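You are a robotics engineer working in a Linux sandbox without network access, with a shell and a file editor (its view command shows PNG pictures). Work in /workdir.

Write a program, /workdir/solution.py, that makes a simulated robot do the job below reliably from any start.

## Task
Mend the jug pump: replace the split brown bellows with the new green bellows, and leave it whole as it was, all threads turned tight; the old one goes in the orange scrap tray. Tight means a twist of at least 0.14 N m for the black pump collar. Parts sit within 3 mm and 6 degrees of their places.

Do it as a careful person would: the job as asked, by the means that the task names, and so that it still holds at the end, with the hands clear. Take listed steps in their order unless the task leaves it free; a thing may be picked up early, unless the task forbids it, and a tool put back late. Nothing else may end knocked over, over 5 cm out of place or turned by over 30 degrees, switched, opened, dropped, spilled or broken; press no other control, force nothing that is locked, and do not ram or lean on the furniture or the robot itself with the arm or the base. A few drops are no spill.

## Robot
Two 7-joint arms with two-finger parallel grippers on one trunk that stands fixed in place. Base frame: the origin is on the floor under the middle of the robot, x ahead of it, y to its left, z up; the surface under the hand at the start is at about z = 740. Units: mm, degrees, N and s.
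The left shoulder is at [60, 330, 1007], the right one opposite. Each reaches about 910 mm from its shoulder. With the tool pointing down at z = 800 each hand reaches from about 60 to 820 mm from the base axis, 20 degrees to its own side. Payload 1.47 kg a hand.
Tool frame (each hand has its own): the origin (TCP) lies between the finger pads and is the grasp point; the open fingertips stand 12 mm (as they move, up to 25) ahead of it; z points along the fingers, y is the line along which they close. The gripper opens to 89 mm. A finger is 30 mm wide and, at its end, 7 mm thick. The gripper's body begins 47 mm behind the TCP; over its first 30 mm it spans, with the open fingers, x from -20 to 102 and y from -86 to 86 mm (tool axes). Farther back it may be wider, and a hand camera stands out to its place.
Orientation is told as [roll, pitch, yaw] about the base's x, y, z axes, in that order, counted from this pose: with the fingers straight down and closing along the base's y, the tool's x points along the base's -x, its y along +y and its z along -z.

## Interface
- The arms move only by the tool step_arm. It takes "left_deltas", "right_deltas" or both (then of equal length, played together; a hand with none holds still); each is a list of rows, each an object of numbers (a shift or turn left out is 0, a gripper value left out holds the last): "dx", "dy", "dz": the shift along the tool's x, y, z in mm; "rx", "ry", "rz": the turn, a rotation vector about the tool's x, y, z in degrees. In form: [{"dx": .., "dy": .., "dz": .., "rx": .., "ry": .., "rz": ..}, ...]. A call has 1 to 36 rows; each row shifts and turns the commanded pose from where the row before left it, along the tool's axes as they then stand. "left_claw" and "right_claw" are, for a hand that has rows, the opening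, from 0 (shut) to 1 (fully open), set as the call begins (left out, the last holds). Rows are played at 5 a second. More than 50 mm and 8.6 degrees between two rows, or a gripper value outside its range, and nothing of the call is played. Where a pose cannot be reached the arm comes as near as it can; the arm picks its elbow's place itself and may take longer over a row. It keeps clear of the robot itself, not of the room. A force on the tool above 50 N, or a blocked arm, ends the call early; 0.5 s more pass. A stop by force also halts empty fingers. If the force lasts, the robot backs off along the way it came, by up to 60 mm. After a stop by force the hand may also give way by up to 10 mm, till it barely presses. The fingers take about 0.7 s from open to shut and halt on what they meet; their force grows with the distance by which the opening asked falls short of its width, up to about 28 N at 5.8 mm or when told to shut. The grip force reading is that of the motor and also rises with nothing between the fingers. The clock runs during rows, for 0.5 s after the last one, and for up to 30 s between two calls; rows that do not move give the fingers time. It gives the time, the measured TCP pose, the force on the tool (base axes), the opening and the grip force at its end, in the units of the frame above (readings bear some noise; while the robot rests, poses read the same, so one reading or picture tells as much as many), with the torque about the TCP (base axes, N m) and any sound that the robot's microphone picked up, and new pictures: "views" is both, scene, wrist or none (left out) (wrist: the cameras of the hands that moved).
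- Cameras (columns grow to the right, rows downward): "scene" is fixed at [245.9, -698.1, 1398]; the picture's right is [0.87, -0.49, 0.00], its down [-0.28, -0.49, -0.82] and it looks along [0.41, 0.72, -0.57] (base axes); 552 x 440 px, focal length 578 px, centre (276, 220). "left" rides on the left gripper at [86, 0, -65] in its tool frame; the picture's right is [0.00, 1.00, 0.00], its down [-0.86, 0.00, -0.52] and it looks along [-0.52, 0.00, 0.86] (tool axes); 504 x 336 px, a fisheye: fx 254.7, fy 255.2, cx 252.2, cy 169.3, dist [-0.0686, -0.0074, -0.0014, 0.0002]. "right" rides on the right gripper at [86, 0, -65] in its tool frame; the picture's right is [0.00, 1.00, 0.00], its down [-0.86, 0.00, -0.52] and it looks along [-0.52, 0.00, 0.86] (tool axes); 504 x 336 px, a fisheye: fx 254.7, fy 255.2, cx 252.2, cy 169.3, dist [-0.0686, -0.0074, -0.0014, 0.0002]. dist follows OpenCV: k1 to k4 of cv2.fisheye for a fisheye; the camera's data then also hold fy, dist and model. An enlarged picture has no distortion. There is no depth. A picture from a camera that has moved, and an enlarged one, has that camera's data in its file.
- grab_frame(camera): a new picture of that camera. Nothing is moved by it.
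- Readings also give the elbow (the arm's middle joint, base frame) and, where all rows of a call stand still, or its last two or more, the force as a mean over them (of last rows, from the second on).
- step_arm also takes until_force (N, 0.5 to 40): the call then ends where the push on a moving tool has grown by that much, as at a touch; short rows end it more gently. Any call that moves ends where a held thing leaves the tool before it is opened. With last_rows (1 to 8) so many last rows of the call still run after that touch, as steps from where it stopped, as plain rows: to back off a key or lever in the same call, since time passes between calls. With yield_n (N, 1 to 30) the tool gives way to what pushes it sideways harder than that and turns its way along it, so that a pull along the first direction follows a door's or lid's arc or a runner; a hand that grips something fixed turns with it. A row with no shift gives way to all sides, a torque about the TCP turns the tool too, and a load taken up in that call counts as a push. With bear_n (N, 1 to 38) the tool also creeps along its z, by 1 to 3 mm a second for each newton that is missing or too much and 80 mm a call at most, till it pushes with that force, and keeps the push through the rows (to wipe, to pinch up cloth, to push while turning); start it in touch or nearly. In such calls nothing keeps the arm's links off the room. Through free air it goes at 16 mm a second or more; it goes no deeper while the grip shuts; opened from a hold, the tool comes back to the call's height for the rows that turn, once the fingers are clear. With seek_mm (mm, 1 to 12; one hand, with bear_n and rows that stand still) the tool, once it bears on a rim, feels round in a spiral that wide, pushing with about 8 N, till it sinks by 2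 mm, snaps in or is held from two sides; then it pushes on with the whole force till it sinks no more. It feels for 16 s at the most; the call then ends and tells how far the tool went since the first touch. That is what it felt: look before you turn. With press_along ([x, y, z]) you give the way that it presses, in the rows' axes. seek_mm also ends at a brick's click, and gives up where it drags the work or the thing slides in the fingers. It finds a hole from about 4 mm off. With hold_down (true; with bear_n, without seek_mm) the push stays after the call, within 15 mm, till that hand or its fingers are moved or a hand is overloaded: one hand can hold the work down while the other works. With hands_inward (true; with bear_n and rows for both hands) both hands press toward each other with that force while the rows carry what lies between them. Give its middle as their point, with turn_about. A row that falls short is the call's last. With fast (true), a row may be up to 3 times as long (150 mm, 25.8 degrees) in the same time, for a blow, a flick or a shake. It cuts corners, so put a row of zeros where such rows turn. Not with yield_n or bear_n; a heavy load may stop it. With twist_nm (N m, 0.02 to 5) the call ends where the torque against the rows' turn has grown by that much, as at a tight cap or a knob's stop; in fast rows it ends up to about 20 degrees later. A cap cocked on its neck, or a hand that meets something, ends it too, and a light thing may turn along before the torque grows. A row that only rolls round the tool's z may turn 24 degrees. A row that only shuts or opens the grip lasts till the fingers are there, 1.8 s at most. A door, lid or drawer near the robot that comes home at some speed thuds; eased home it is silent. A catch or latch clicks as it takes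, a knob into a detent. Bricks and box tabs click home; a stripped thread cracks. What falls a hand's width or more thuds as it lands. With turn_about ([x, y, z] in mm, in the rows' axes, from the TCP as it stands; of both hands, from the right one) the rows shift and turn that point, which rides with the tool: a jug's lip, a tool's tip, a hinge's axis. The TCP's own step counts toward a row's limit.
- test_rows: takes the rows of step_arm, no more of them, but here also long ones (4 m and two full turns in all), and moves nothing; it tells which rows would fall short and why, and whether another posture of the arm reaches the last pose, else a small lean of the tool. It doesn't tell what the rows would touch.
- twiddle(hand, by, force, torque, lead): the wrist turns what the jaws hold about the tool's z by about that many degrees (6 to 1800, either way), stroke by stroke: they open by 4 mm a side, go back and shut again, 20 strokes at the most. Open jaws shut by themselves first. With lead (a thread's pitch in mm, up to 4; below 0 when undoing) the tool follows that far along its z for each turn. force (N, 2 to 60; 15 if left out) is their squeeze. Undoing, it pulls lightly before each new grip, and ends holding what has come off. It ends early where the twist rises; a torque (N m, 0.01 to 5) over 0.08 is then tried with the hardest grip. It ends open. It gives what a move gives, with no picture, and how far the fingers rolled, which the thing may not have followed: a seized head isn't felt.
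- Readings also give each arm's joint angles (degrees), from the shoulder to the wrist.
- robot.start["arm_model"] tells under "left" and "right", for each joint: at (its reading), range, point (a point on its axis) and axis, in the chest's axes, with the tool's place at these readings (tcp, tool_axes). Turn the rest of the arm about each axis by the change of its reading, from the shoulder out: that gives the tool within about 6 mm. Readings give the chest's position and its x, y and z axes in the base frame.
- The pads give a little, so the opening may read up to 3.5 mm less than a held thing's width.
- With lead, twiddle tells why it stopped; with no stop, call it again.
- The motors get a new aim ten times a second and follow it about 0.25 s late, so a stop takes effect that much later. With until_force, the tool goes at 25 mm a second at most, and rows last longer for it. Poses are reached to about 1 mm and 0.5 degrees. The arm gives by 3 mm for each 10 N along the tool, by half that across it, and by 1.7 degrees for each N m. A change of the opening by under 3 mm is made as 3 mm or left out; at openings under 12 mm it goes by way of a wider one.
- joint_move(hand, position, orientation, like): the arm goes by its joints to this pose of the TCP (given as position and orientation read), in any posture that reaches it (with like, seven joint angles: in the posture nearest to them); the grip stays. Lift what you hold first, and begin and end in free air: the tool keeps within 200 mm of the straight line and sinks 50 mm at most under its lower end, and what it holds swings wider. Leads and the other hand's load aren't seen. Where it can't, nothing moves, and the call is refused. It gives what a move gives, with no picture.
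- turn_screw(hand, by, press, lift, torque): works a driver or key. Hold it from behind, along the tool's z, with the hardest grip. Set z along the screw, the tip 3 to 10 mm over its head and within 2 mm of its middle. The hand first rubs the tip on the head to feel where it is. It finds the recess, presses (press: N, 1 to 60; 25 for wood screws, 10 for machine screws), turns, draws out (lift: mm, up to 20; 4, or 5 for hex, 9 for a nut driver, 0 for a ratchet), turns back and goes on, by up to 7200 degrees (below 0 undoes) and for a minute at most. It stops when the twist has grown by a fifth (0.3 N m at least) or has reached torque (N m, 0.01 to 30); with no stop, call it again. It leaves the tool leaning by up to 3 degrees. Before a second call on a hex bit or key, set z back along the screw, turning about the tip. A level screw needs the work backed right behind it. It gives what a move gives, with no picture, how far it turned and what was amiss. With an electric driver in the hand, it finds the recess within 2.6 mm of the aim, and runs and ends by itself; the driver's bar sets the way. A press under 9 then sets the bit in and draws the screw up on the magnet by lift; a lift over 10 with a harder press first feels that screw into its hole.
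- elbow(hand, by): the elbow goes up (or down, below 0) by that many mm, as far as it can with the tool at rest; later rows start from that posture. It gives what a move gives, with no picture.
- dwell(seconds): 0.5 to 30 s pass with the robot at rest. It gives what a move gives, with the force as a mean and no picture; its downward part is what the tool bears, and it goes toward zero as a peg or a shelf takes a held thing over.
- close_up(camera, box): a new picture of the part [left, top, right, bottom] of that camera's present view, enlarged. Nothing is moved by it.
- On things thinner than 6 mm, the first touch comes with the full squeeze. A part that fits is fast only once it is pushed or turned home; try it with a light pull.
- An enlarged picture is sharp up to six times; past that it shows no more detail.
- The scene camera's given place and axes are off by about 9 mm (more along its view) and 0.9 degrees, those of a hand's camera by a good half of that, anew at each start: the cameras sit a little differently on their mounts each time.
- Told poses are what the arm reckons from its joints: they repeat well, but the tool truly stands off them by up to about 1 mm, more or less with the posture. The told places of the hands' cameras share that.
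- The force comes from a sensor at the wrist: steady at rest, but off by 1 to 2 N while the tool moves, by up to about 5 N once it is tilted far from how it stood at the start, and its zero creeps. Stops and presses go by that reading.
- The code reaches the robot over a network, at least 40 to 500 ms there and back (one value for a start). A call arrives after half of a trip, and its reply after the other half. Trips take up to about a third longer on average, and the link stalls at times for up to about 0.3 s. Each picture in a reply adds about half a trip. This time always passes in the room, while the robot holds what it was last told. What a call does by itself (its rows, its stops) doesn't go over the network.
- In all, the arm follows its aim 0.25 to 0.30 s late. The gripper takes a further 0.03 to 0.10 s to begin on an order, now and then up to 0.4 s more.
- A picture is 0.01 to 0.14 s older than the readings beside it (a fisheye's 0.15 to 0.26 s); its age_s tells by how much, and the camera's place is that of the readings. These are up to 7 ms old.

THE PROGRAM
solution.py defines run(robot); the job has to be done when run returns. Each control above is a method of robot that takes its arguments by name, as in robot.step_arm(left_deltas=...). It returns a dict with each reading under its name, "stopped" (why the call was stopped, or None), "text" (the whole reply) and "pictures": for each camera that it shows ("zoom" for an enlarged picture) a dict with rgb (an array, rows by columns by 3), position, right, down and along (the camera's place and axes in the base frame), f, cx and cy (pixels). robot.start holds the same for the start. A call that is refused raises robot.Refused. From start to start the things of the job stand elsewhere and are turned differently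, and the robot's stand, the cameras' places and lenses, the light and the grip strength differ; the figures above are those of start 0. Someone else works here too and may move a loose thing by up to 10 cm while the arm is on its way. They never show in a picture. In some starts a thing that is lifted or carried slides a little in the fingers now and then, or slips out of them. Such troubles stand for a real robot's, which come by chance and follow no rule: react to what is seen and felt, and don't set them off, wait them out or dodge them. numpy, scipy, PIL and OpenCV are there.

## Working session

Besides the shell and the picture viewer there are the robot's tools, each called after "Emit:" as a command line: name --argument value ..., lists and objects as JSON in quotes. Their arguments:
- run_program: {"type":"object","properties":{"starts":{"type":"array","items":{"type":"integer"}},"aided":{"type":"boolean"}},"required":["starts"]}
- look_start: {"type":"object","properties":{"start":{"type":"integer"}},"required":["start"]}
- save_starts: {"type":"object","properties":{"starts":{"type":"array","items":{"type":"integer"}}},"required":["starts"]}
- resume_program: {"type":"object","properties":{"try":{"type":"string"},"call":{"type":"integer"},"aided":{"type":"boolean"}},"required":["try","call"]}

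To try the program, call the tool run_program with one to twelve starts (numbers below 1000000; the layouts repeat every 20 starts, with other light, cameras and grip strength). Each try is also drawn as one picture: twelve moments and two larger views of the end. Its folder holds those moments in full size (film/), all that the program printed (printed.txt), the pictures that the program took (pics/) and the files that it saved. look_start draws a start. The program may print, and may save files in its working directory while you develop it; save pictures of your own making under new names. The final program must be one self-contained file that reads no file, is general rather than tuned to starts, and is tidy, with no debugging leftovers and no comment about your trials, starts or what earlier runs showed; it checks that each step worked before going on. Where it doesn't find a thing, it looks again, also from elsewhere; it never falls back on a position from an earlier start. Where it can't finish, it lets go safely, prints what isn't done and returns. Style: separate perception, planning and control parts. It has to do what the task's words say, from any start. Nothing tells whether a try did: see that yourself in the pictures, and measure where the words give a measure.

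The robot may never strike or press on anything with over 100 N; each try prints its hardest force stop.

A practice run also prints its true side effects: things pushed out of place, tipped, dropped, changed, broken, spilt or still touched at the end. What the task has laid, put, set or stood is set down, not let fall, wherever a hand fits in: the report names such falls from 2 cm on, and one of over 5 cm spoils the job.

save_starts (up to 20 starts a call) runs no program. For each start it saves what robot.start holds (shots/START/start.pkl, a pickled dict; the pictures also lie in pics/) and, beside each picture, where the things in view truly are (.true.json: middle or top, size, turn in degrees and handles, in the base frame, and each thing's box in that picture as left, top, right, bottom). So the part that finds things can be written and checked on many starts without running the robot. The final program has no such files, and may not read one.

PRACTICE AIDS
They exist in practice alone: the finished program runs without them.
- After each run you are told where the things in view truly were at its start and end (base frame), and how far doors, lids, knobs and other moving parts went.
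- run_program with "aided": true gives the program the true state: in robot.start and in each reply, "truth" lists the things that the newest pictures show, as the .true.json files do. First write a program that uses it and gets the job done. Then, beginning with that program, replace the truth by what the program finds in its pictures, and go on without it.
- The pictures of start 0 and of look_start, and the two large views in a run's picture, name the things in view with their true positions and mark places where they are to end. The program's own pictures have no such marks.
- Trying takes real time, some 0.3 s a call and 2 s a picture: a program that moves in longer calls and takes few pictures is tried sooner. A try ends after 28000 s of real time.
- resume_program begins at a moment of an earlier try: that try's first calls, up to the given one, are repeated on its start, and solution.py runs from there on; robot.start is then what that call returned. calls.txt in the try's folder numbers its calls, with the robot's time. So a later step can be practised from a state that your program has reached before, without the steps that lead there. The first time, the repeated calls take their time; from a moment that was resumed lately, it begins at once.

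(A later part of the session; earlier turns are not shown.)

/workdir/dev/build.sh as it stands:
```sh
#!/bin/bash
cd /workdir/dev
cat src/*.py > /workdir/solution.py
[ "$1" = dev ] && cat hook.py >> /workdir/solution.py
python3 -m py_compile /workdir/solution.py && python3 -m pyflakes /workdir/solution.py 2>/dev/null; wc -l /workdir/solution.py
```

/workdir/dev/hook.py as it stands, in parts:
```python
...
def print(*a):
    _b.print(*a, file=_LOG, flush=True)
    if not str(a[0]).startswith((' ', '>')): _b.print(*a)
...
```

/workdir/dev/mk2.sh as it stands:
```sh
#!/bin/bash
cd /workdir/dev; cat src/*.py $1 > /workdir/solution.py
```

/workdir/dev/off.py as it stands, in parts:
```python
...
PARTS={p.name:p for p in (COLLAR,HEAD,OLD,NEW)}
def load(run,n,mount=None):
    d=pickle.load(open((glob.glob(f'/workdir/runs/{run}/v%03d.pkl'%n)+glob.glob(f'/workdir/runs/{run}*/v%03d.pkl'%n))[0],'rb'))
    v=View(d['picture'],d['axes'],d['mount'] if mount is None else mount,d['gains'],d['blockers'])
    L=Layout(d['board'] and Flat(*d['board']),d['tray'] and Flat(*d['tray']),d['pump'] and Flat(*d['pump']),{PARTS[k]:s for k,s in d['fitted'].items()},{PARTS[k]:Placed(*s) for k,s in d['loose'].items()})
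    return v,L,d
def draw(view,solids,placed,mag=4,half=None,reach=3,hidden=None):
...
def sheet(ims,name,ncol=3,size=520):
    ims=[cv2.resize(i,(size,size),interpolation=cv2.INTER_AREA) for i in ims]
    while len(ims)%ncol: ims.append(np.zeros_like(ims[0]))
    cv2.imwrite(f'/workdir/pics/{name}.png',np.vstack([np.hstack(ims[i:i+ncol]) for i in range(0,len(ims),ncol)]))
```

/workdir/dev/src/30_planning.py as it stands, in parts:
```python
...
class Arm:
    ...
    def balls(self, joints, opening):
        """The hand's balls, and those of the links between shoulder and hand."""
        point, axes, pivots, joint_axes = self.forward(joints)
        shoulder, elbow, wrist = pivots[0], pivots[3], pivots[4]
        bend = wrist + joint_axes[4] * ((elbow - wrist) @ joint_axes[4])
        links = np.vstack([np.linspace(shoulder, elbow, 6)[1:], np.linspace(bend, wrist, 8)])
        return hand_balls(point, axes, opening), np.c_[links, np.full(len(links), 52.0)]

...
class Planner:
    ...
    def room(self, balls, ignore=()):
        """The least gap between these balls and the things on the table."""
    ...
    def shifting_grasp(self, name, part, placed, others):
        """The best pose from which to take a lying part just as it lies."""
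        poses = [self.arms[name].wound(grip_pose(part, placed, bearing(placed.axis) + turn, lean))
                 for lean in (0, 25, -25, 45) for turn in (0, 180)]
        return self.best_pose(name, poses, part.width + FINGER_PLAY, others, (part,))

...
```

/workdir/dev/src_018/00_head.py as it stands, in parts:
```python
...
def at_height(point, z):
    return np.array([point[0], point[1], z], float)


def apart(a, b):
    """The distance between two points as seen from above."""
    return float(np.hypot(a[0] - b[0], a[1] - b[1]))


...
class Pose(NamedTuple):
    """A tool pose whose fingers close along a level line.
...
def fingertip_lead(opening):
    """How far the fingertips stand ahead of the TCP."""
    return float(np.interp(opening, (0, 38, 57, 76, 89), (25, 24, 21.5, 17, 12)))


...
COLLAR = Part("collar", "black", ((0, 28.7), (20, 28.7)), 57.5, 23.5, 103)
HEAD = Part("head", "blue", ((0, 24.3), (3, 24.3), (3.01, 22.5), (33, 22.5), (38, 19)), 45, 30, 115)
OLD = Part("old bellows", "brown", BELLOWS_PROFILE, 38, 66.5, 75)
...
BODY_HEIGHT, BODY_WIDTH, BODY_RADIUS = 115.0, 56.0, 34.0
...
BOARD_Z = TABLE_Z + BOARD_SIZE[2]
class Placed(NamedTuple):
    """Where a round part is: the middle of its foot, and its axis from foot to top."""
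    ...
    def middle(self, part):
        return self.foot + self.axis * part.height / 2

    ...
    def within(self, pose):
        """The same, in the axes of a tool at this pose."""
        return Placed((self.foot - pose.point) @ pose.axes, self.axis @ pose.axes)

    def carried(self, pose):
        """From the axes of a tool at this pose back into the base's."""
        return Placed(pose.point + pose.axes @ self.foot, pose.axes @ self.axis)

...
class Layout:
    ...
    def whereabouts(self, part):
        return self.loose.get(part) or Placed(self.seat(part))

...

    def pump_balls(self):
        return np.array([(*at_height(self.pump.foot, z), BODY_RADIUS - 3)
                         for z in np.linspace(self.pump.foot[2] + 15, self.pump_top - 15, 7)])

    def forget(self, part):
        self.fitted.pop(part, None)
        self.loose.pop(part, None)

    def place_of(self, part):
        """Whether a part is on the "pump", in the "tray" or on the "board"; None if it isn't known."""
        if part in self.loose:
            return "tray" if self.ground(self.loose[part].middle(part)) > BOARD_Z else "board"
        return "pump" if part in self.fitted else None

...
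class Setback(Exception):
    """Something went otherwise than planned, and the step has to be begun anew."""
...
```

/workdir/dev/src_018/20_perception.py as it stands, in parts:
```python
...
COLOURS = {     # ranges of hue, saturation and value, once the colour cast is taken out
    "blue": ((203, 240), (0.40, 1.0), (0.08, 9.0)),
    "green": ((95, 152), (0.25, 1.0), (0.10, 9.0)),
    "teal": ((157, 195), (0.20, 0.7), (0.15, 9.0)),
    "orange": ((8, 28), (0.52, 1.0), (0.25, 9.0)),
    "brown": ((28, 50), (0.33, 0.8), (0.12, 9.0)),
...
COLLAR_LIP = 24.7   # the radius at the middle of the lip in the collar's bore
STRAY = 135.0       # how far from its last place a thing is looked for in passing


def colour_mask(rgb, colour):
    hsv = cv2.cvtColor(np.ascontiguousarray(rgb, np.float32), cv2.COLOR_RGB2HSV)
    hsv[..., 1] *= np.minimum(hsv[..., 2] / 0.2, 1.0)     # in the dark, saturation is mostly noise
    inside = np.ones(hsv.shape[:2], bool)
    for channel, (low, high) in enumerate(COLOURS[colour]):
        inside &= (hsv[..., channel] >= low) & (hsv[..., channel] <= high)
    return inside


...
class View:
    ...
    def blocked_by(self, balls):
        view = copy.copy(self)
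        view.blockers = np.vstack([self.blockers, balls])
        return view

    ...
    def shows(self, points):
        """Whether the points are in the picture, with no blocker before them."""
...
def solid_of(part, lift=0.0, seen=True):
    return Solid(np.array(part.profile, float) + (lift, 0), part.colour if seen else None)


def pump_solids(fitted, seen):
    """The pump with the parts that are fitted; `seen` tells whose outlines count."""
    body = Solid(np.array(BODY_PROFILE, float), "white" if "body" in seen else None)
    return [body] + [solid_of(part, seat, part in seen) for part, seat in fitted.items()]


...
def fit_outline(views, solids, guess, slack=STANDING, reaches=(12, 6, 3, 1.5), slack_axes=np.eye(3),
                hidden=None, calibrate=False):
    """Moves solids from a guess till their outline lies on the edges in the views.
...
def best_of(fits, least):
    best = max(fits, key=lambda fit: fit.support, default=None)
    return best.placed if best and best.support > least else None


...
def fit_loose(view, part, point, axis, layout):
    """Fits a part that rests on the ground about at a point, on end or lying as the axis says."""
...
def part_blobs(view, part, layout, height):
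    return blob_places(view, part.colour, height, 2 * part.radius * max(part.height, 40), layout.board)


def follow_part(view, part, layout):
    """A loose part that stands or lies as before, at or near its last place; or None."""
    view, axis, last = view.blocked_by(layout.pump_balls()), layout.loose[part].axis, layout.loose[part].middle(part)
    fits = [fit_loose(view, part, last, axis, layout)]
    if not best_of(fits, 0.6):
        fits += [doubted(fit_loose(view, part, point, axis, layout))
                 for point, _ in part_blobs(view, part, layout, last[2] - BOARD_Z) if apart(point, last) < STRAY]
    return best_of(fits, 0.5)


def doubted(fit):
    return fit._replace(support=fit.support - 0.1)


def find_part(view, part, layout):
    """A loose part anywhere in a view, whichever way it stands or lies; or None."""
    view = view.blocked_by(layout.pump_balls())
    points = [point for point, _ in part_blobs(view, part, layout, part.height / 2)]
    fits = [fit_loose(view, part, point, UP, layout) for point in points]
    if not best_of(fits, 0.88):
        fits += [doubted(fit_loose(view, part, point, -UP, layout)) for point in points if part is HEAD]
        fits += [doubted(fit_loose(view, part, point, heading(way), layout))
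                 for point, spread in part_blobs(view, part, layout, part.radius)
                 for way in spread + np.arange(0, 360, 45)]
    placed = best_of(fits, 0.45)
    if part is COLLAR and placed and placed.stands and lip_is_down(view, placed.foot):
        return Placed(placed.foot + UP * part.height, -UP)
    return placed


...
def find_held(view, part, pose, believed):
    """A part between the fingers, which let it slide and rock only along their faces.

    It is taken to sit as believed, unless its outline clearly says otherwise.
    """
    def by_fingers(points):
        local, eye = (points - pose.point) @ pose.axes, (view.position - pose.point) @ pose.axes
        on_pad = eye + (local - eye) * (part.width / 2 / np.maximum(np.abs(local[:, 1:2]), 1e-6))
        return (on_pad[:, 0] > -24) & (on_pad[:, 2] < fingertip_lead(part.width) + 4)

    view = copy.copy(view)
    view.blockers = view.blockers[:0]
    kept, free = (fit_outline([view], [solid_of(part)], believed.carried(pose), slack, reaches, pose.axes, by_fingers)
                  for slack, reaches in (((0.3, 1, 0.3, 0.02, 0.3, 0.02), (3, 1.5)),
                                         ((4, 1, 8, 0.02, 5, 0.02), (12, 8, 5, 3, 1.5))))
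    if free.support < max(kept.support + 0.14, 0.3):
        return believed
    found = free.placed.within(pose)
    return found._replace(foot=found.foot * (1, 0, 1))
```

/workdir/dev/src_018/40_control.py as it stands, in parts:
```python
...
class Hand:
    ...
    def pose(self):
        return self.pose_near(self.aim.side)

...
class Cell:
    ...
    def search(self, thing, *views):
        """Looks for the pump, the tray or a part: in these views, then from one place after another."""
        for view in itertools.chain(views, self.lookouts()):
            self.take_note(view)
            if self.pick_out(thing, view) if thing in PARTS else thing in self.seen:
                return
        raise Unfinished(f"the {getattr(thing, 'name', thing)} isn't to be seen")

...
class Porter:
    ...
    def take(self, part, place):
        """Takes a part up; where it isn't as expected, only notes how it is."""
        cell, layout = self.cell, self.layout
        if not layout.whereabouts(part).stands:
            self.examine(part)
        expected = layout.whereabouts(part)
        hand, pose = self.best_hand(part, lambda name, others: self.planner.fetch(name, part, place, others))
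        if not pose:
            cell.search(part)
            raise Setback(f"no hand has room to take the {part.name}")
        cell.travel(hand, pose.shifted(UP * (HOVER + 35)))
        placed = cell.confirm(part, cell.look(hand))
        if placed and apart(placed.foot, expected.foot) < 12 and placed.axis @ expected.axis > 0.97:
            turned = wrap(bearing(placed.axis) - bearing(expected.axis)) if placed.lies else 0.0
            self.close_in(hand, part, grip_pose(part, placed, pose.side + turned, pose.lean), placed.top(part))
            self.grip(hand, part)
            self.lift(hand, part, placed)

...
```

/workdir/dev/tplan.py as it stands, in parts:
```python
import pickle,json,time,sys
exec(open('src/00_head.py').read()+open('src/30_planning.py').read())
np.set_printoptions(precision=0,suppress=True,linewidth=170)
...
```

View /workdir/pics/h15.png

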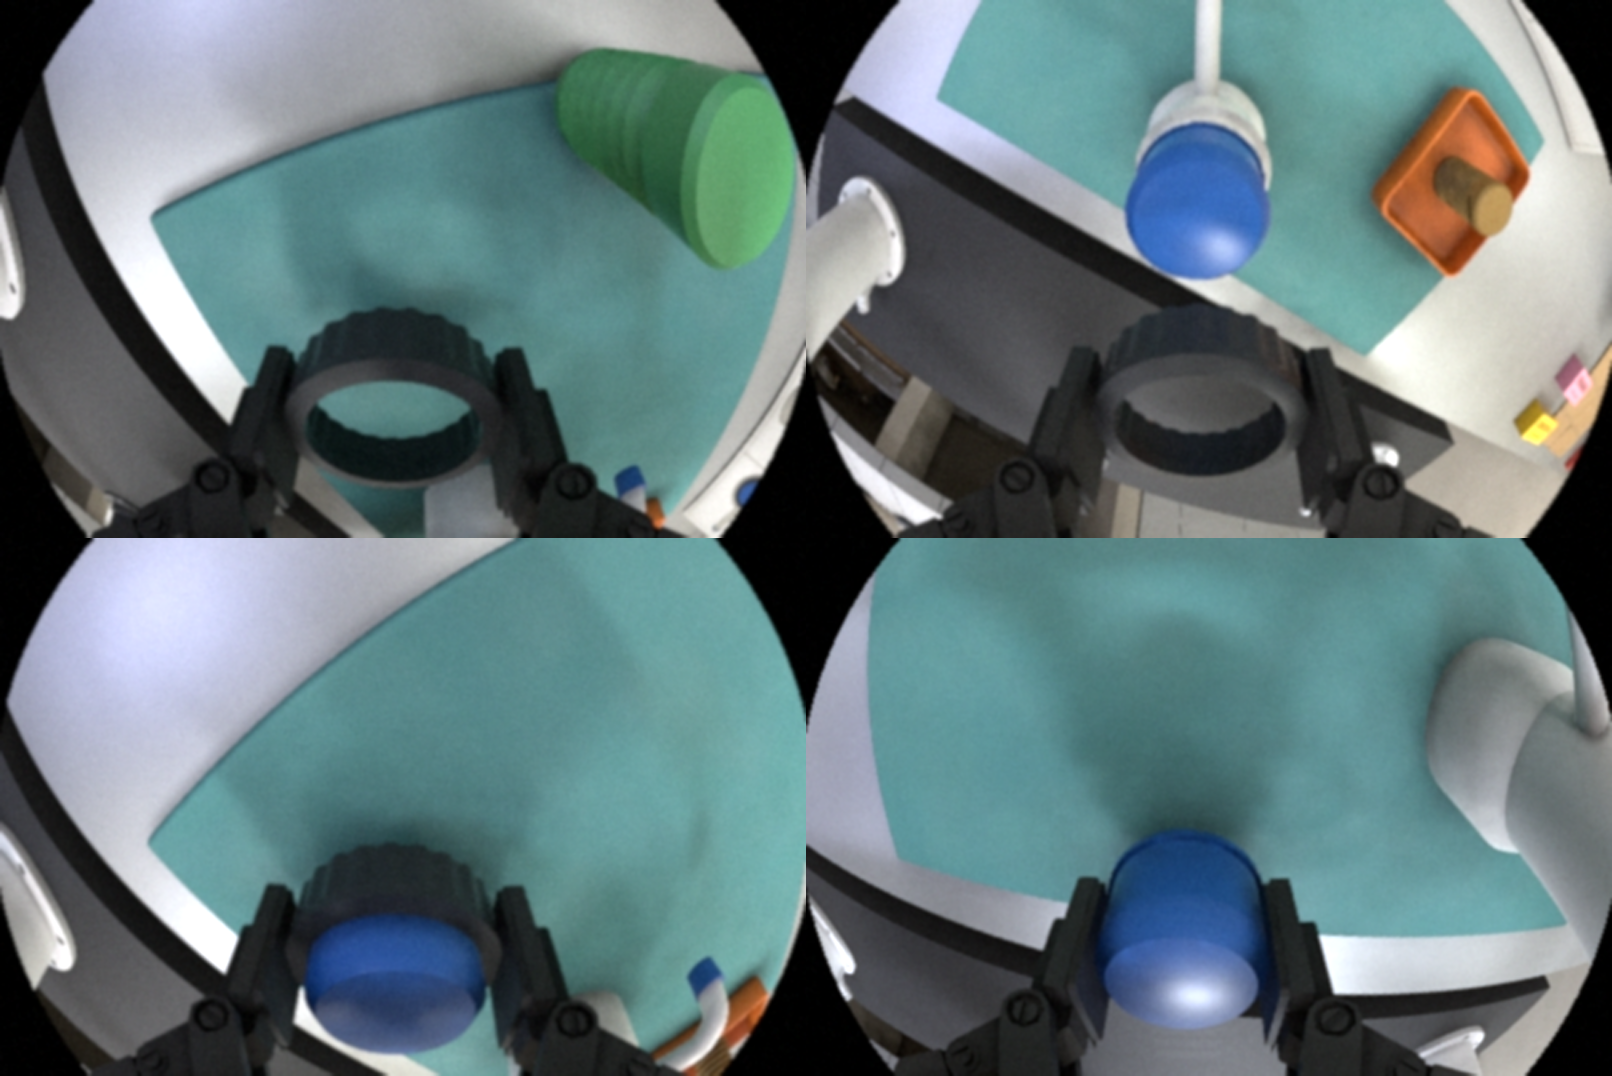

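```bash
cd /workdir/dev; cat > theld.py <<'E'
exec(open('/workdir/dev/off.py').read())
K={'collar':'black pump collar','head':'blue pump head','new bellows':'new green bellows','old bellows':'split brown bellows'}
rows=[]
for f in sorted(glob.glob('/workdir/runs/01[78]_start*/v*.pkl')):
    d=pickle.load(open(f,'rb'))
    if not d['part'] or K[d['part']] not in d['truth']: continue
    run,n=f.split('/')[-2],int(f[-7:-4])
    try: v,L,d=load(run,n)
    except Exception as e: continue
    part=PARTS[d['part']]; pose=Pose(*d['pose']); bel=Placed(*d['held']); t=d['truth'][K[part.name]]
    true=(np.array(t['centre'],float)-pose.point)@pose.axes
    def by_fingers(points):
        local, eye = (points - pose.point) @ pose.axes, (v.position - pose.point) @ pose.axes
        on_pad = eye + (local - eye) * (part.width / 2 / np.maximum(np.abs(local[:, 1:2]), 1e-6))
        return (on_pad[:, 0] > -24) & (on_pad[:, 2] < fingertip_lead(part.width) + 4)
    v.blockers=v.blockers[:0]
    out=[]
    for slack,reaches in (((0.3,1,0.3,.02,.3,.02),(3,1.5)),((4,1,8,.02,5,.02),(12,8,5,3,1.5)),((0.3,1,8,.02,1,.02),(8,5,3,1.5))):
        F=fit_outline([v],[solid_of(part)],bel.carried(pose),slack,reaches,pose.axes,by_fingers); w=F.placed.within(pose)
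        out.append((F.support,(w.middle(part)-true)[[0,2]],np.degrees(np.arctan2(w.axis[0],-w.axis[2]))-np.degrees(np.arctan2(bel.axis[0],-bel.axis[2]))))
    rows.append((run,n,part.name,(bel.middle(part)-true)[[0,2]],t['tilt'],out))
pickle.dump(rows,open('/tmp/held.pkl','wb'))
for nm in K:
    R=[r for r in rows if r[2]==nm]
    print(nm,len(R),'believed err rms',np.sqrt(np.mean([r[3]**2 for r in R],0)))
    for i in range(3): print('   var',i,'support',np.percentile([r[5][i][0]*100 for r in R],(0,10,50,90)),'err rms',np.sqrt(np.mean([r[5][i][1]**2 for r in R],0)),'max',np.abs([r[5][i][1] for r in R]).max(0),'tilt rms %.1f'%np.sqrt(np.mean([r[5][i][2]**2 for r in R])))
    for r in R:
        if max(r[5][1][0],r[5][2][0])>r[5][0][0]+.1 or np.abs(r[3]).max()>2.5: print('      ',r[0],r[1],'bel',r[3],'tilt',r[4],' | '.join('%.2f %s %.1f'%o for o in r[5]))
E
python3 theld.py
```

```text
collar 49 believed err rms [2.8 1.8]
   var 0 support [17.9 31.4 56.9 84.4] err rms [2.8 1.8] max [10.6  7.9] tilt rms 0.1
   var 1 support [26.5 41.  63.8 88.8] err rms [3.5 3.7] max [11.7 12.5] tilt rms 4.1
   var 2 support [15.4 40.3 57.1 88.2] err rms [2.8 2. ] max [10.5  8.4] tilt rms 0.7
       017_start11 31 bel [ 2.2 -3.9] tilt 3 0.50 [ 2.3 -3.8] 0.0 | 0.55 [  7.4 -12.5] 8.2 | 0.50 [ 2.2 -3.2] 0.1
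       017_start11 32 bel [ 2.2 -4.1] tilt 3 0.50 [ 2.4 -4. ] 0.0 | 0.57 [  7.2 -12. ] 7.5 | 0.50 [ 2.2 -2.9] 0.1
       017_start4 14 bel [0.2 4.7] tilt 0 0.18 [-0.4  4.1] 0.1 | 0.74 [0.6 0.1] -1.3 | 0.78 [0.2 0.6] -0.4
       018_start1 14 bel [0.7 0.1] tilt 0 0.41 [0.9 0.4] -0.1 | 0.66 [-10.1   2.6] -16.3 | 0.42 [0.7 0.7] -0.4
       018_start1 15 bel [-10.    3.1] tilt 16 0.84 [-10.5   2.9] -0.3 | 0.87 [-10.5   3.2] -1.9 | 0.90 [-10.2   2.8] -1.7
       018_start1 16 bel [-10.4   2.8] tilt 16 0.56 [-10.6   2.7] -0.1 | 0.57 [-11.7   4.3] -0.7 | 0.56 [-10.5   2.8] -1.1
       018_start1 17 bel [-10.3   2.6] tilt 16 0.31 [-10.3   2.5] 0.1 | 0.66 [0.  0.4] 14.9 | 0.40 [-10.3   1.2] 0.6
       018_start15 14 bel [-0.3  4.1] tilt 1 0.32 [-0.7  3.6] 0.1 | 0.56 [-3.8  5. ] 2.6 | 0.55 [-0.4  1.2] -0.9
       018_start15 29 bel [-0.1 -0.2] tilt 0 0.20 [-0.1 -0.2] -0.0 | 0.41 [ 4.2 -8. ] 4.5 | 0.15 [-0.  -7.3] 0.3
       018_start15 30 bel [ 4.4 -7.8] tilt 6 0.33 [ 4.2 -7.9] -0.0 | 0.32 [ 3.7 -7.4] 1.3 | 0.33 [ 4.4 -8.4] 0.0
       018_start5 14 bel [ 1.3 -0.6] tilt 0 0.77 [ 1.  -0.5] -0.2 | 0.91 [-0.6  0.4] -1.0 | 0.88 [ 0.9 -0.8] -1.7
head 41 believed err rms [0.9 1.8]
   var 0 support [ 34.5  64.4  94.9 100. ] err rms [0.8 1.6] max [2.8 8.5] tilt rms 0.0
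   var 1 support [ 46.7  67.8  94.9 100. ] err rms [1.4 2. ] max [3. 9.] tilt rms 2.3
   var 2 support [ 25.4  61.7  94.9 100. ] err rms [0.9 1.7] max [3.1 9.2] tilt rms 0.4
       017_start4 17 bel [-0.7  1.5] tilt 0 0.72 [-0.3  1.3] 0.0 | 0.95 [1.9 0.4] 2.4 | 0.68 [-0.2  1.2] -0.1
       018_start16 27 bel [1.1 1. ] tilt 0 0.45 [0.9 0.8] -0.1 | 0.77 [-2.8  8.2] -7.6 | 0.25 [0.7 3.9] -1.5
       018_start16 28 bel [-3.2  8.2] tilt 8 0.83 [-2.8  8.5] 0.0 | 0.76 [-3.  9.] -0.5 | 0.74 [-3.1  9.2] -0.1
       018_start18 17 bel [-0.  -2.3] tilt 4 0.34 [ 0.2 -2.1] 0.0 | 0.62 [-0.1  1.1] 5.7 | 0.59 [-0.1  0.4] 0.5
new bellows 22 believed err rms [0.8 1. ]
   var 0 support [65.1 75.8 93.9 99.1] err rms [0.7 0.9] max [1.3 3.5] tilt rms 0.1
   var 1 support [62.5 76.5 95.5 99.9] err rms [1.2 1.1] max [2.3 2.4] tilt rms 1.2
   var 2 support [67.7 76.8 95.2 99.1] err rms [0.8 0.8] max [1.8 2.5] tilt rms 0.6
       017_start9 23 bel [-0. -4.] tilt 1 0.78 [ 0.8 -3.5] -0.2 | 0.94 [ 0.9 -1.3] 1.5 | 0.96 [ 0.1 -0.7] 0.4
old bellows 24 believed err rms [1.  0.4]
   var 0 support [ 92.2  93.3  98.3 100. ] err rms [0.6 0.5] max [1.5 0.9] tilt rms 0.2
   var 1 support [ 93.2  93.5  98.3 100. ] err rms [0.9 0.7] max [1.8 1.6] tilt rms 0.8
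   var 2 support [ 90.3  93.3  98.3 100. ] err rms [0.9 0.7] max [1.8 1.2] tilt rms 0.9
```

```bash
cd /workdir/dev; sed -n '/^> put l.*pump c2[12]/,$p' ../runs/018_start15/log.txt | cut -c1-190 | grep -v "^   c\|turn" | head -60
```

```text
> put left pump c226 t 373.9
  look 29 c230 l [272.9 39.3 948.9] 33/1 pump [1.0 -0.8] HELD col [3.1 0.0 14.9] tilt 4.3 err [4.2 -0.3 -8.0] true tilt 0 old [0.4 -1.6 -0.0] 0 0.2s
   fitted head [-1.7 0.2 -0.0]
Setback: the collar didn't come to rest.
> put left pump c261 t 417.5
  look 30 c264 l [298.6 196.4 787.7] 52/5 HELD col [3.1 0.0 14.9] tilt 0.0 err [4.4 0.0 -7.8] true tilt 6 0.3s
  look 31 c271 l [299.6 195.5 828.2] 52/5 pump [-0.6 -1.6] 0.2s
> search collar c271 t 431.4
   pick_out v31 collar ('board', '[299.2 196.1 758.0]', '[0.0 0.0 1.0]') true ([299.0, 196.0, 758.0], 0)
> take collar pump c271 t 431.4
  look 32 c273 l [299.6 195.8 831.6] 31/-0 pump [0.2 -2.6] old [-0.5 -75.6 -12.0] 0 0.3s
> search collar c273 t 435.2
   pick_out v32 collar ('board', '[299.3 196.0 758.0]', '[0.0 0.0 1.0]') true ([299.0, 196.0, 758.0], 0)
> take old bellows tray c273 t 435.2
  look 33 c276 r [388.1 -182.0 866.8] 84/0 old [1.1 -1.2 -0.0] 0 0.1s
> take collar pump c276 t 443.2
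  look 34 c279 l [300.3 196.3 831.4] 30/0 pump [0.4 -2.0] old [-1.4 -76.9 -12.0] 0 0.3s
> search collar c279 t 450.0
   pick_out v34 collar ('board', '[299.4 196.1 758.0]', '[0.0 0.0 1.0]') true ([299.0, 196.0, 758.0], 0)
> take old bellows tray c279 t 450.0
  look 35 c282 r [387.4 -183.6 866.6] 84/0 old [1.0 -0.8 -0.0] 0 0.1s
> take collar pump c282 t 457.6
  look 36 c285 l [300.0 195.9 831.1] 31/-0 pump [0.1 -2.2] col [0.2 0.1 0.0] 0 old [0.0 -75.3 -12.0] 0 0.3s
> put left board c291 t 473.2
  look 37 c293 l [302.1 199.2 796.5] 32/-0 pump [0.5 -2.0] HELD col [-0.8 -0.0 23.6] tilt 0.1 err [0.2 0.4 0.1] true tilt 0 0.2s
  look 38 c300 l [302.4 199.1 828.2] 32/0 pump [-1.8 -11.6] old [-0.2 -81.6 -12.0] 0 0.2s
> search collar c300 t 485.1
   pick_out v38 collar ('board', '[302.1 198.3 758.0]', '[0.0 0.0 1.0]') true ([302.0, 199.0, 758.0], 0)
> take old bellows tray c300 t 485.1
  look 39 c303 r [387.9 -188.2 866.4] 83/0 old [1.0 -1.3 -0.0] 0 0.1s
> take collar pump c303 t 492.8
  look 40 c306 l [303.0 199.4 831.6] -29/0 pump [-0.2 -0.6] 0.2s
> search collar c306 t 499.6
   pick_out v40 collar False true ([302.0, 199.0, 758.0], 0)
   pick_out v41 collar False true ([302.0, 199.0, 758.0], 0)
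   pick_out v42 collar False true ([302.0, 199.0, 758.0], 0)
   pick_out v43 collar False true ([302.0, 199.0, 758.0], 0)
   pick_out v44 collar False true ([302.0, 199.0, 758.0], 0)
   pick_out v45 collar False true ([302.0, 199.0, 758.0], 0)
   pick_out v46 collar False true ([302.0, 199.0, 758.0], 0)
   pick_out v47 collar False true ([302.0, 199.0, 758.0], 0)
   pick_out v48 collar False true ([302.0, 199.0, 758.0], 0)
Stopped, as the collar isn't to be seen. Not done: bring the collar to the pump; screw the collar tight.
```

```bash
cd /workdir/dev; cat > /tmp/h16.py <<'E'
exec(open('/workdir/dev/off.py').read())
ims=[]
for run,n in (('018_start1',14),('018_start16',27),('018_start15',29),('018_start18',17),('017_start4',17),('017_start11',31)):
    v,L,d=load(run,n); part=PARTS[d['part']]; pose=Pose(*d['pose']); bel=Placed(*d['held'])
    def by_fingers(points):
        local, eye = (points - pose.point) @ pose.axes, (v.position - pose.point) @ pose.axes
        on_pad = eye + (local - eye) * (part.width / 2 / np.maximum(np.abs(local[:, 1:2]), 1e-6))
        return (on_pad[:, 0] > -24) & (on_pad[:, 2] < fingertip_lead(part.width) + 4)
    v.blockers=v.blockers[:0]
    ims.append(draw(v,[solid_of(part)],bel.carried(pose),hidden=by_fingers,half=85))
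sheet(ims,'h16')
E
python3 /tmp/h16.py
```

```text
(no output)
```

View /workdir/pics/h16.png

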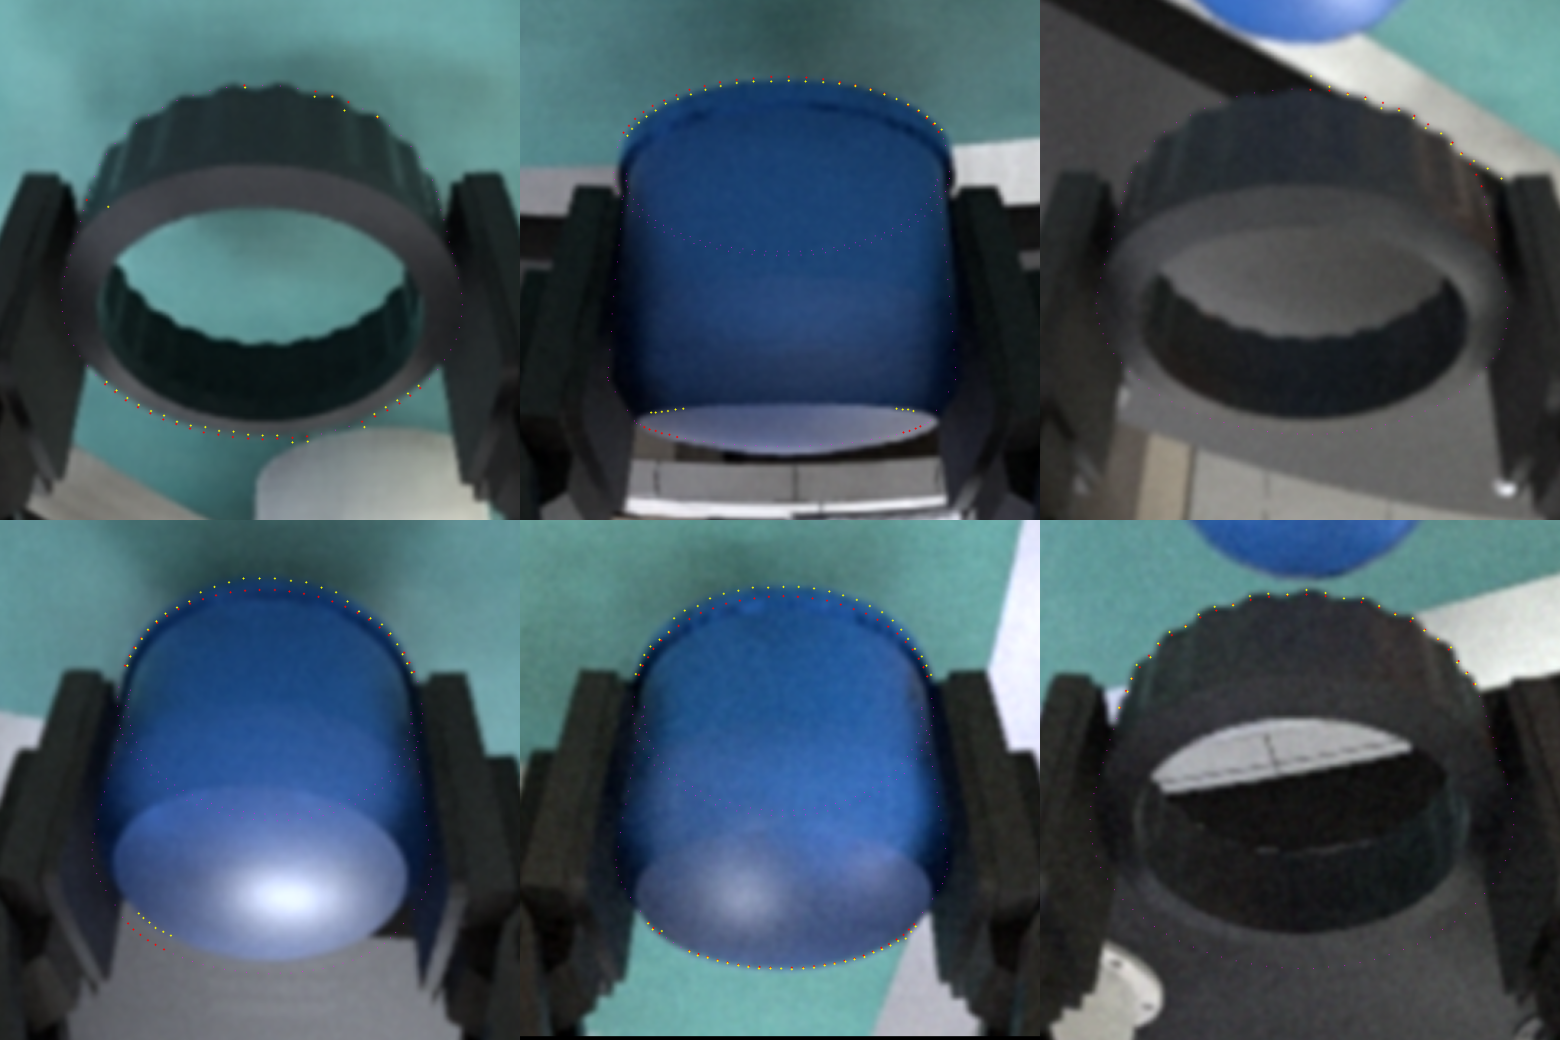

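```bash
cd /workdir/dev; cat > tloose.py <<'E'
exec(open('/workdir/dev/off.py').read())
K={'collar':'black pump collar','head':'blue pump head','new bellows':'new green bellows','old bellows':'split brown bellows'}
DARK=float(sys.argv[1]); only=sys.argv[2:]
def colour_mask(rgb, colour):
    hsv = cv2.cvtColor(np.ascontiguousarray(rgb, np.float32), cv2.COLOR_RGB2HSV)
    hsv[..., 1] *= np.minimum(hsv[..., 2] / (DARK if colour=='black' else .2), 1.0)
    inside = np.ones(hsv.shape[:2], bool)
    for channel, (low, high) in enumerate(COLOURS[colour]):
        inside &= (hsv[..., channel] >= low) & (hsv[..., channel] <= high)
    return inside
rows=[]; held=[]; fitted=[]
for f in sorted(glob.glob('/workdir/runs/01[78]_start*/v*.pkl')):
    run,n=f.split('/')[-2],int(f[-7:-4])
    try: v,L,d=load(run,n)
    except Exception as e: continue
    if n<11: continue
    for part,pl in L.loose.items():
        t=d['truth'].get(K[part.name])
        if not t or (only and part.name not in only): continue
        c=np.array(t['centre'],float)
        if apart(c,pl.middle(part))>10: continue
        vb=v.blocked_by(L.pump_balls())
        F=fit_loose(vb,part,pl.middle(part),pl.axis,L)
        e=v.position-c
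        rows.append((part.name,run,n,F.support,apart(F.placed.middle(part),c),np.linalg.norm(e),np.degrees(np.arctan2(e[2],np.hypot(*e[:2]))),vb.shows(c[None])[0]))
    t=d['truth'].get(K['collar'])
    if d['part']=='collar' and t:
        part=COLLAR; pose=Pose(*d['pose']); bel=Placed(*d['held']); true=(np.array(t['centre'],float)-pose.point)@pose.axes
        def by_fingers(points):
            local, eye = (points - pose.point) @ pose.axes, (v.position - pose.point) @ pose.axes
            on_pad = eye + (local - eye) * (part.width / 2 / np.maximum(np.abs(local[:, 1:2]), 1e-6))
            return (on_pad[:, 0] > -24) & (on_pad[:, 2] < fingertip_lead(part.width) + 4)
        v.blockers=v.blockers[:0]
        if np.linalg.norm(bel.middle(part)-true)<2: held.append(fit_outline([v],[solid_of(part)],bel.carried(pose),(0.3,1,0.3,.02,.3,.02),(3,1.5),pose.axes,by_fingers).support)
    elif COLLAR in L.fitted and t and apart(d['pose'][0],L.pump.foot)<20:
        solids=pump_solids(L.fitted,(COLLAR,)); F=fit_outline([v],solids,Placed(L.pump.foot),(1,1,6,.02,.02,.02),(6,3,1.5))
        fitted.append((F.support,F.placed.foot[2]+L.fitted[COLLAR]+10-t['centre'][2]))
P=lambda a,q=(0,10,50,90,100):np.percentile(a,q).round(2).tolist()
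for nm in K:
    for lo,hi in ((0,170),(170,260),(260,350),(350,900)):
        R=[r for r in rows if r[0]==nm and lo<=r[5]<hi and r[7]]
        G=[r for r in R if r[3]>.5]
        if G: print(nm,lo,hi,len(R),len(G),'support',P([r[3] for r in R]),'err',P([r[4] for r in G],(50,90,100)))
print('held',P(held)); print('fitted',P([f[0] for f in fitted]),P([f[1] for f in fitted]))
E
(python3 tloose.py 0.2 > /tmp/a.txt &  python3 tloose.py 0.3 collar > /tmp/b.txt; wait; python3 tloose.py 0.4 collar > /tmp/c.txt); cat /tmp/a.txt; echo; cat /tmp/b.txt; echo; cat /tmp/c.txt
```

```text
collar 0 170 46 41 support [0.42, 0.51, 0.79, 0.95, 1.0] err [0.83, 1.86, 2.07]
collar 170 260 46 45 support [0.48, 0.62, 0.75, 0.91, 1.0] err [1.2, 1.77, 20.18]
collar 260 350 101 93 support [0.35, 0.52, 0.74, 0.88, 0.98] err [1.46, 2.85, 5.61]
collar 350 900 38 27 support [0.32, 0.38, 0.6, 0.92, 0.99] err [3.04, 5.48, 6.88]
head 0 170 36 36 support [0.83, 0.86, 0.95, 1.0, 1.0] err [0.81, 1.23, 2.0]
head 170 260 25 25 support [0.71, 0.77, 0.89, 0.96, 0.99] err [0.98, 2.01, 3.0]
head 260 350 51 49 support [0.46, 0.65, 0.79, 0.91, 0.98] err [1.31, 2.87, 3.28]
head 350 900 18 17 support [0.49, 0.58, 0.82, 1.0, 1.0] err [2.18, 4.03, 4.87]
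new bellows 0 170 35 35 support [0.81, 0.85, 0.92, 0.98, 1.0] err [1.13, 2.61, 4.77]
new bellows 170 260 41 41 support [0.52, 0.81, 0.9, 0.96, 1.0] err [1.17, 2.39, 4.3]
new bellows 260 350 60 59 support [0.32, 0.66, 0.84, 0.92, 0.95] err [1.92, 4.74, 14.72]
new bellows 350 900 18 18 support [0.82, 0.83, 0.91, 0.95, 0.98] err [2.92, 4.77, 7.32]
old bellows 0 170 7 7 support [0.89, 0.92, 0.96, 0.98, 0.98] err [1.43, 2.81, 3.76]
old bellows 170 260 34 33 support [0.45, 0.85, 0.92, 0.98, 0.99] err [1.16, 2.49, 3.86]
old bellows 260 350 88 86 support [0.4, 0.82, 0.88, 0.93, 0.98] err [1.35, 3.84, 21.86]
old bellows 350 900 38 33 support [0.06, 0.44, 0.82, 0.91, 0.95] err [2.45, 4.82, 10.96]
held [0.2, 0.4, 0.62, 0.86, 1.0]
fitted [0.46, 0.58, 0.68, 0.89, 0.92] [-2.67, -0.53, 0.52, 1.65, 3.38]

collar 0 170 46 46 support [0.65, 0.68, 0.98, 1.0, 1.0] err [0.71, 1.76, 1.88]
collar 170 260 46 46 support [0.55, 0.72, 0.83, 0.98, 1.0] err [1.21, 1.76, 2.64]
collar 260 350 101 94 support [0.28, 0.55, 0.78, 0.93, 1.0] err [1.43, 2.84, 5.61]
collar 350 900 38 27 support [0.33, 0.43, 0.65, 0.94, 0.99] err [3.02, 5.48, 6.89]
held [0.2, 0.42, 0.78, 0.98, 1.0]
fitted [0.48, 0.55, 0.68, 0.9, 0.92] [-2.91, -0.95, 0.38, 1.19, 2.37]

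collar 0 170 46 46 support [0.66, 0.68, 0.98, 1.0, 1.0] err [0.73, 1.76, 1.93]
collar 170 260 46 46 support [0.56, 0.74, 0.87, 0.98, 1.0] err [1.21, 1.87, 2.65]
collar 260 350 101 96 support [0.3, 0.59, 0.81, 0.98, 1.0] err [1.38, 2.7, 5.61]
collar 350 900 38 34 support [0.34, 0.5, 0.66, 0.94, 1.0] err [2.6, 5.29, 6.9]
held [0.2, 0.42, 0.78, 0.98, 1.0]
fitted [0.34, 0.5, 0.62, 0.91, 0.94] [-3.85, -1.19, 0.23, 1.17, 1.94]
```

```bash
cd /workdir/dev; python3 - <<'E'
p='src/20_perception.py'; s=open(p).read()
s=s.replace('''    hsv[..., 1] *= np.minimum(hsv[..., 2] / 0.2, 1.0)     # in the dark, saturation is mostly noise
''','''    dark = 0.32 if colour == "black" else 0.2       # under it, saturation is mostly noise and reflection
    hsv[..., 1] *= np.minimum(hsv[..., 2] / dark, 1.0)
''')
s=s.replace('''STRAY = 135.0       # how far from its last place a thing is looked for in passing
''','''STRAY = 135.0       # how far from its last place a thing is looked for in passing
NEAR = 330.0        # how far from the camera a part is still followed in passing
''')
old=s[s.index("def follow_part"):s.index("def doubted")]
new='''def follow_part(view, part, layout):
    """A loose part that stands or lies as before, at or near its last place; or None."""
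    view, axis, last = view.blocked_by(layout.balls(but=part)), layout.loose[part].axis, layout.loose[part].middle(part)
    if np.linalg.norm(last - view.position) > NEAR or not view.shows(last)[0]:
        return None
    fits = [fit_loose(view, part, last, axis, layout)]
    if not best_of(fits, 0.6):
        fits += [doubted(fit_loose(view, part, point, axis, layout))
                 for point, _ in part_blobs(view, part, layout, last[2] - BOARD_Z) if apart(point, last) < STRAY]
    return best_of(fits, 0.5)


'''
new=new.replace(" or not view.shows(last)[0]:",":")
s=s.replace(old,new)
s=s.replace('''    view = view.blocked_by(layout.pump_balls())
    points = [point for point, _ in part_blobs''','''    view = view.blocked_by(layout.balls(but=part))
    points = [point for point, _ in part_blobs''')
old=s[s.index("    view = copy.copy(view)\n    view.blockers = view.blockers[:0]"):]
new='''    def fit(slack, reaches):
        return fit_outline([view], [solid_of(part)], believed.carried(pose), slack, reaches, pose.axes, by_fingers)

    view = copy.copy(view)
    view.blockers = view.blockers[:0]
    kept = fit((0.3, 1, 0.3, 0.02, 0.3, 0.02), (3, 1.5))
    slid = fit((0.3, 1, 8, 0.02, 1, 0.02), (8, 5, 3, 1.5))
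    rocked = fit((4, 1, 8, 0.02, 5, 0.02), (12, 8, 5, 3, 1.5))
    placed = (best_of([rocked], max(kept.support + 0.3, slid.support + 0.3, 0.85))
              or best_of([slid], max(kept.support + 0.14, 0.45)))
    if not placed:
        return believed
    found = placed.within(pose)
    return found._replace(foot=found.foot * (1, 0, 1))
'''
s=s.replace(old,new)
open(p,'w').write(s)

p='src/00_head.py'; s=open(p).read()
old=s[s.index("    def pump_balls"):s.index("    def forget")]
new='''    def balls(self, but):
        """The bulk of the pump and of all the loose parts but one, as balls (x, y, z, radius)."""
        heights = np.linspace(self.pump.foot[2] + 15, self.pump_top - 15, 7)
        return np.vstack([(*at_height(self.pump.foot, z), BODY_RADIUS - 3) for z in heights]
                         + [placed.balls(part) for part, placed in self.loose.items() if part is not but])

    def neighbours(self, part):
        """The parts on the board that are close to a part."""
        middle = self.whereabouts(part).middle(part)
        return [other for other, placed in self.loose.items()
                if other is not part and self.place_of(other) == "board" and apart(placed.middle(other), middle) < 90]

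'''
s=s.replace(old,new)
open(p,'w').write(s)

p='src/30_planning.py'; s=open(p).read()
s=s.replace("for lean in (0, 25, -25, 45) for turn in (0, 180)]","for lean in (0, 20, -20, 45) for turn in (0, 180)]")
open(p,'w').write(s)

p='src/40_control.py'; s=open(p).read()
s=s.replace('''        if not pose:
            cell.search(part)
            raise Setback(f"no hand has room to take the {part.name}")
''','''        if not pose and place != "board" and layout.neighbours(part):
            self.take(layout.neighbours(part)[0], "board")
            return
        if not pose:
            cell.search(part)
            raise Setback(f"no hand has room to take the {part.name}")
''')
open(p,'w').write(s)
E
grep -n pump_balls src/*.py; cat > /tmp/n15.py <<'E'
exec(open('/workdir/dev/off.py').read())
for n in list(range(31,49)):
    v,L,d=load('018_start15',n)
    if COLLAR not in L.loose: continue
    o=[n]
    for nested in (0,1):
        if nested: L.fitted.pop(HEAD); L.loose[HEAD]=Placed(np.array([301,198,748.]))
        a=follow_part(v,COLLAR,L); b=find_part(v,COLLAR,L); c=follow_part(v,OLD,L); h=find_part(v,HEAD,L)
        o+=['|',*[x and (x.middle(p),round(x.tilt)) for x,p in ((a,COLLAR),(b,COLLAR),(h,HEAD))]]
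    print(*o,'old',c and c.foot,d['truth'].get('blue pump head',{}).get('centre'))
E
python3 /tmp/n15.py | sed 's/array//g'
```

```text
31 | (([299.2, 196.1, 758. ]), 0) (([299.2, 196.1, 758. ]), 0) (([298.9, 195.4, 767. ]), 0) | (([299.2, 196.1, 758. ]), 0) (([299.2, 196. , 758. ]), 0) (([298.9, 195.4, 767. ]), 0) old None [299.0, 196.0, 768.0]
32 | (([299.3, 195.9, 758. ]), 0) (([299.3, 195.9, 758. ]), 0) (([298.8, 195.3, 767. ]), 0) | (([299.2, 195.9, 758. ]), 0) (([299.2, 195.9, 758. ]), 0) (([298.8, 195.3, 767. ]), 0) old None [299.0, 196.0, 768.0]
33 | None None None | None None None old [ 389.1 -107.2  752. ] [299.0, 196.0, 768.0]
34 | (([299.4, 196.1, 758. ]), 0) (([299.4, 196.1, 758. ]), 0) (([299. , 195.5, 767. ]), 0) | (([299.4, 196.1, 758. ]), 0) (([299.4, 196.1, 758. ]), 0) (([299. , 195.5, 767. ]), 0) old None [299.0, 196.0, 768.0]
35 | None None None | None None None old [ 389.  -106.8  752. ] [299.0, 196.0, 768.0]
36 | (([299.2, 196.1, 758. ]), 0) (([299.2, 196.1, 758. ]), 0) (([298.7, 195.6, 767. ]), 0) | (([299.1, 196.1, 758. ]), 0) (([299.1, 196.1, 758. ]), 0) (([298.7, 195.6, 767. ]), 0) old None [299.0, 196.0, 768.0]
38 | (([302.1, 198.3, 758. ]), 0) (([302.1, 198.3, 758. ]), 0) (([301.8, 198.2, 767. ]), 0) | (([302.1, 198.3, 758. ]), 0) (([302.1, 198.3, 758. ]), 0) (([301.8, 198.2, 767. ]), 0) old None [302.0, 199.0, 768.0]
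39 | None None None | None None None old [ 389.  -107.3  752. ] [302.0, 199.0, 768.0]
40 | (([302.1, 198.7, 758. ]), 0) (([302.1, 198.7, 758. ]), 0) (([302. , 198.6, 767. ]), 0) | (([302.1, 198.7, 758. ]), 0) (([302.1, 198.7, 758. ]), 0) (([302. , 198.6, 767. ]), 0) old None [302.0, 199.0, 768.0]
41 | None None (([300. , 197.9, 767. ]), 0) | None None (([300. , 197.9, 767. ]), 0) old None [302.0, 199.0, 768.0]
42 | None (([303.2, 199.4, 758. ]), 0) (([303.4, 198.5, 767. ]), 0) | None (([303.2, 199.4, 758. ]), 0) (([303.4, 198.5, 767. ]), 0) old None [302.0, 199.0, 768.0]
43 | None None (([303.8, 197.5, 767. ]), 0) | None (([303.9, 198.4, 758. ]), 0) (([303.8, 197.5, 767. ]), 0) old None [302.0, 199.0, 768.0]
44 | None None (([303.7, 197.2, 767. ]), 0) | None (([303.1, 198.3, 758. ]), 0) (([303.7, 197.2, 767. ]), 0) old None [302.0, 199.0, 768.0]
45 | None (([301.5, 198.4, 758. ]), 0) (([302.8, 198.7, 767. ]), 0) | None (([301.5, 198.4, 758. ]), 0) (([302.8, 198.7, 767. ]), 0) old None [302.0, 199.0, 768.0]
46 | None None None | None None None old None [302.0, 199.0, 768.0]
47 | None (([303.5, 198. , 758. ]), 0) (([303.1, 196.9, 767. ]), 0) | None (([303.5, 198. , 758. ]), 0) (([303.1, 196.9, 767. ]), 0) old None [302.0, 199.0, 768.0]
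48 | None None None | None None None old None [302.0, 199.0, 768.0]
```

```bash
cd /workdir/dev; ./build.sh dev
```

```text
1853 /workdir/solution.py
```

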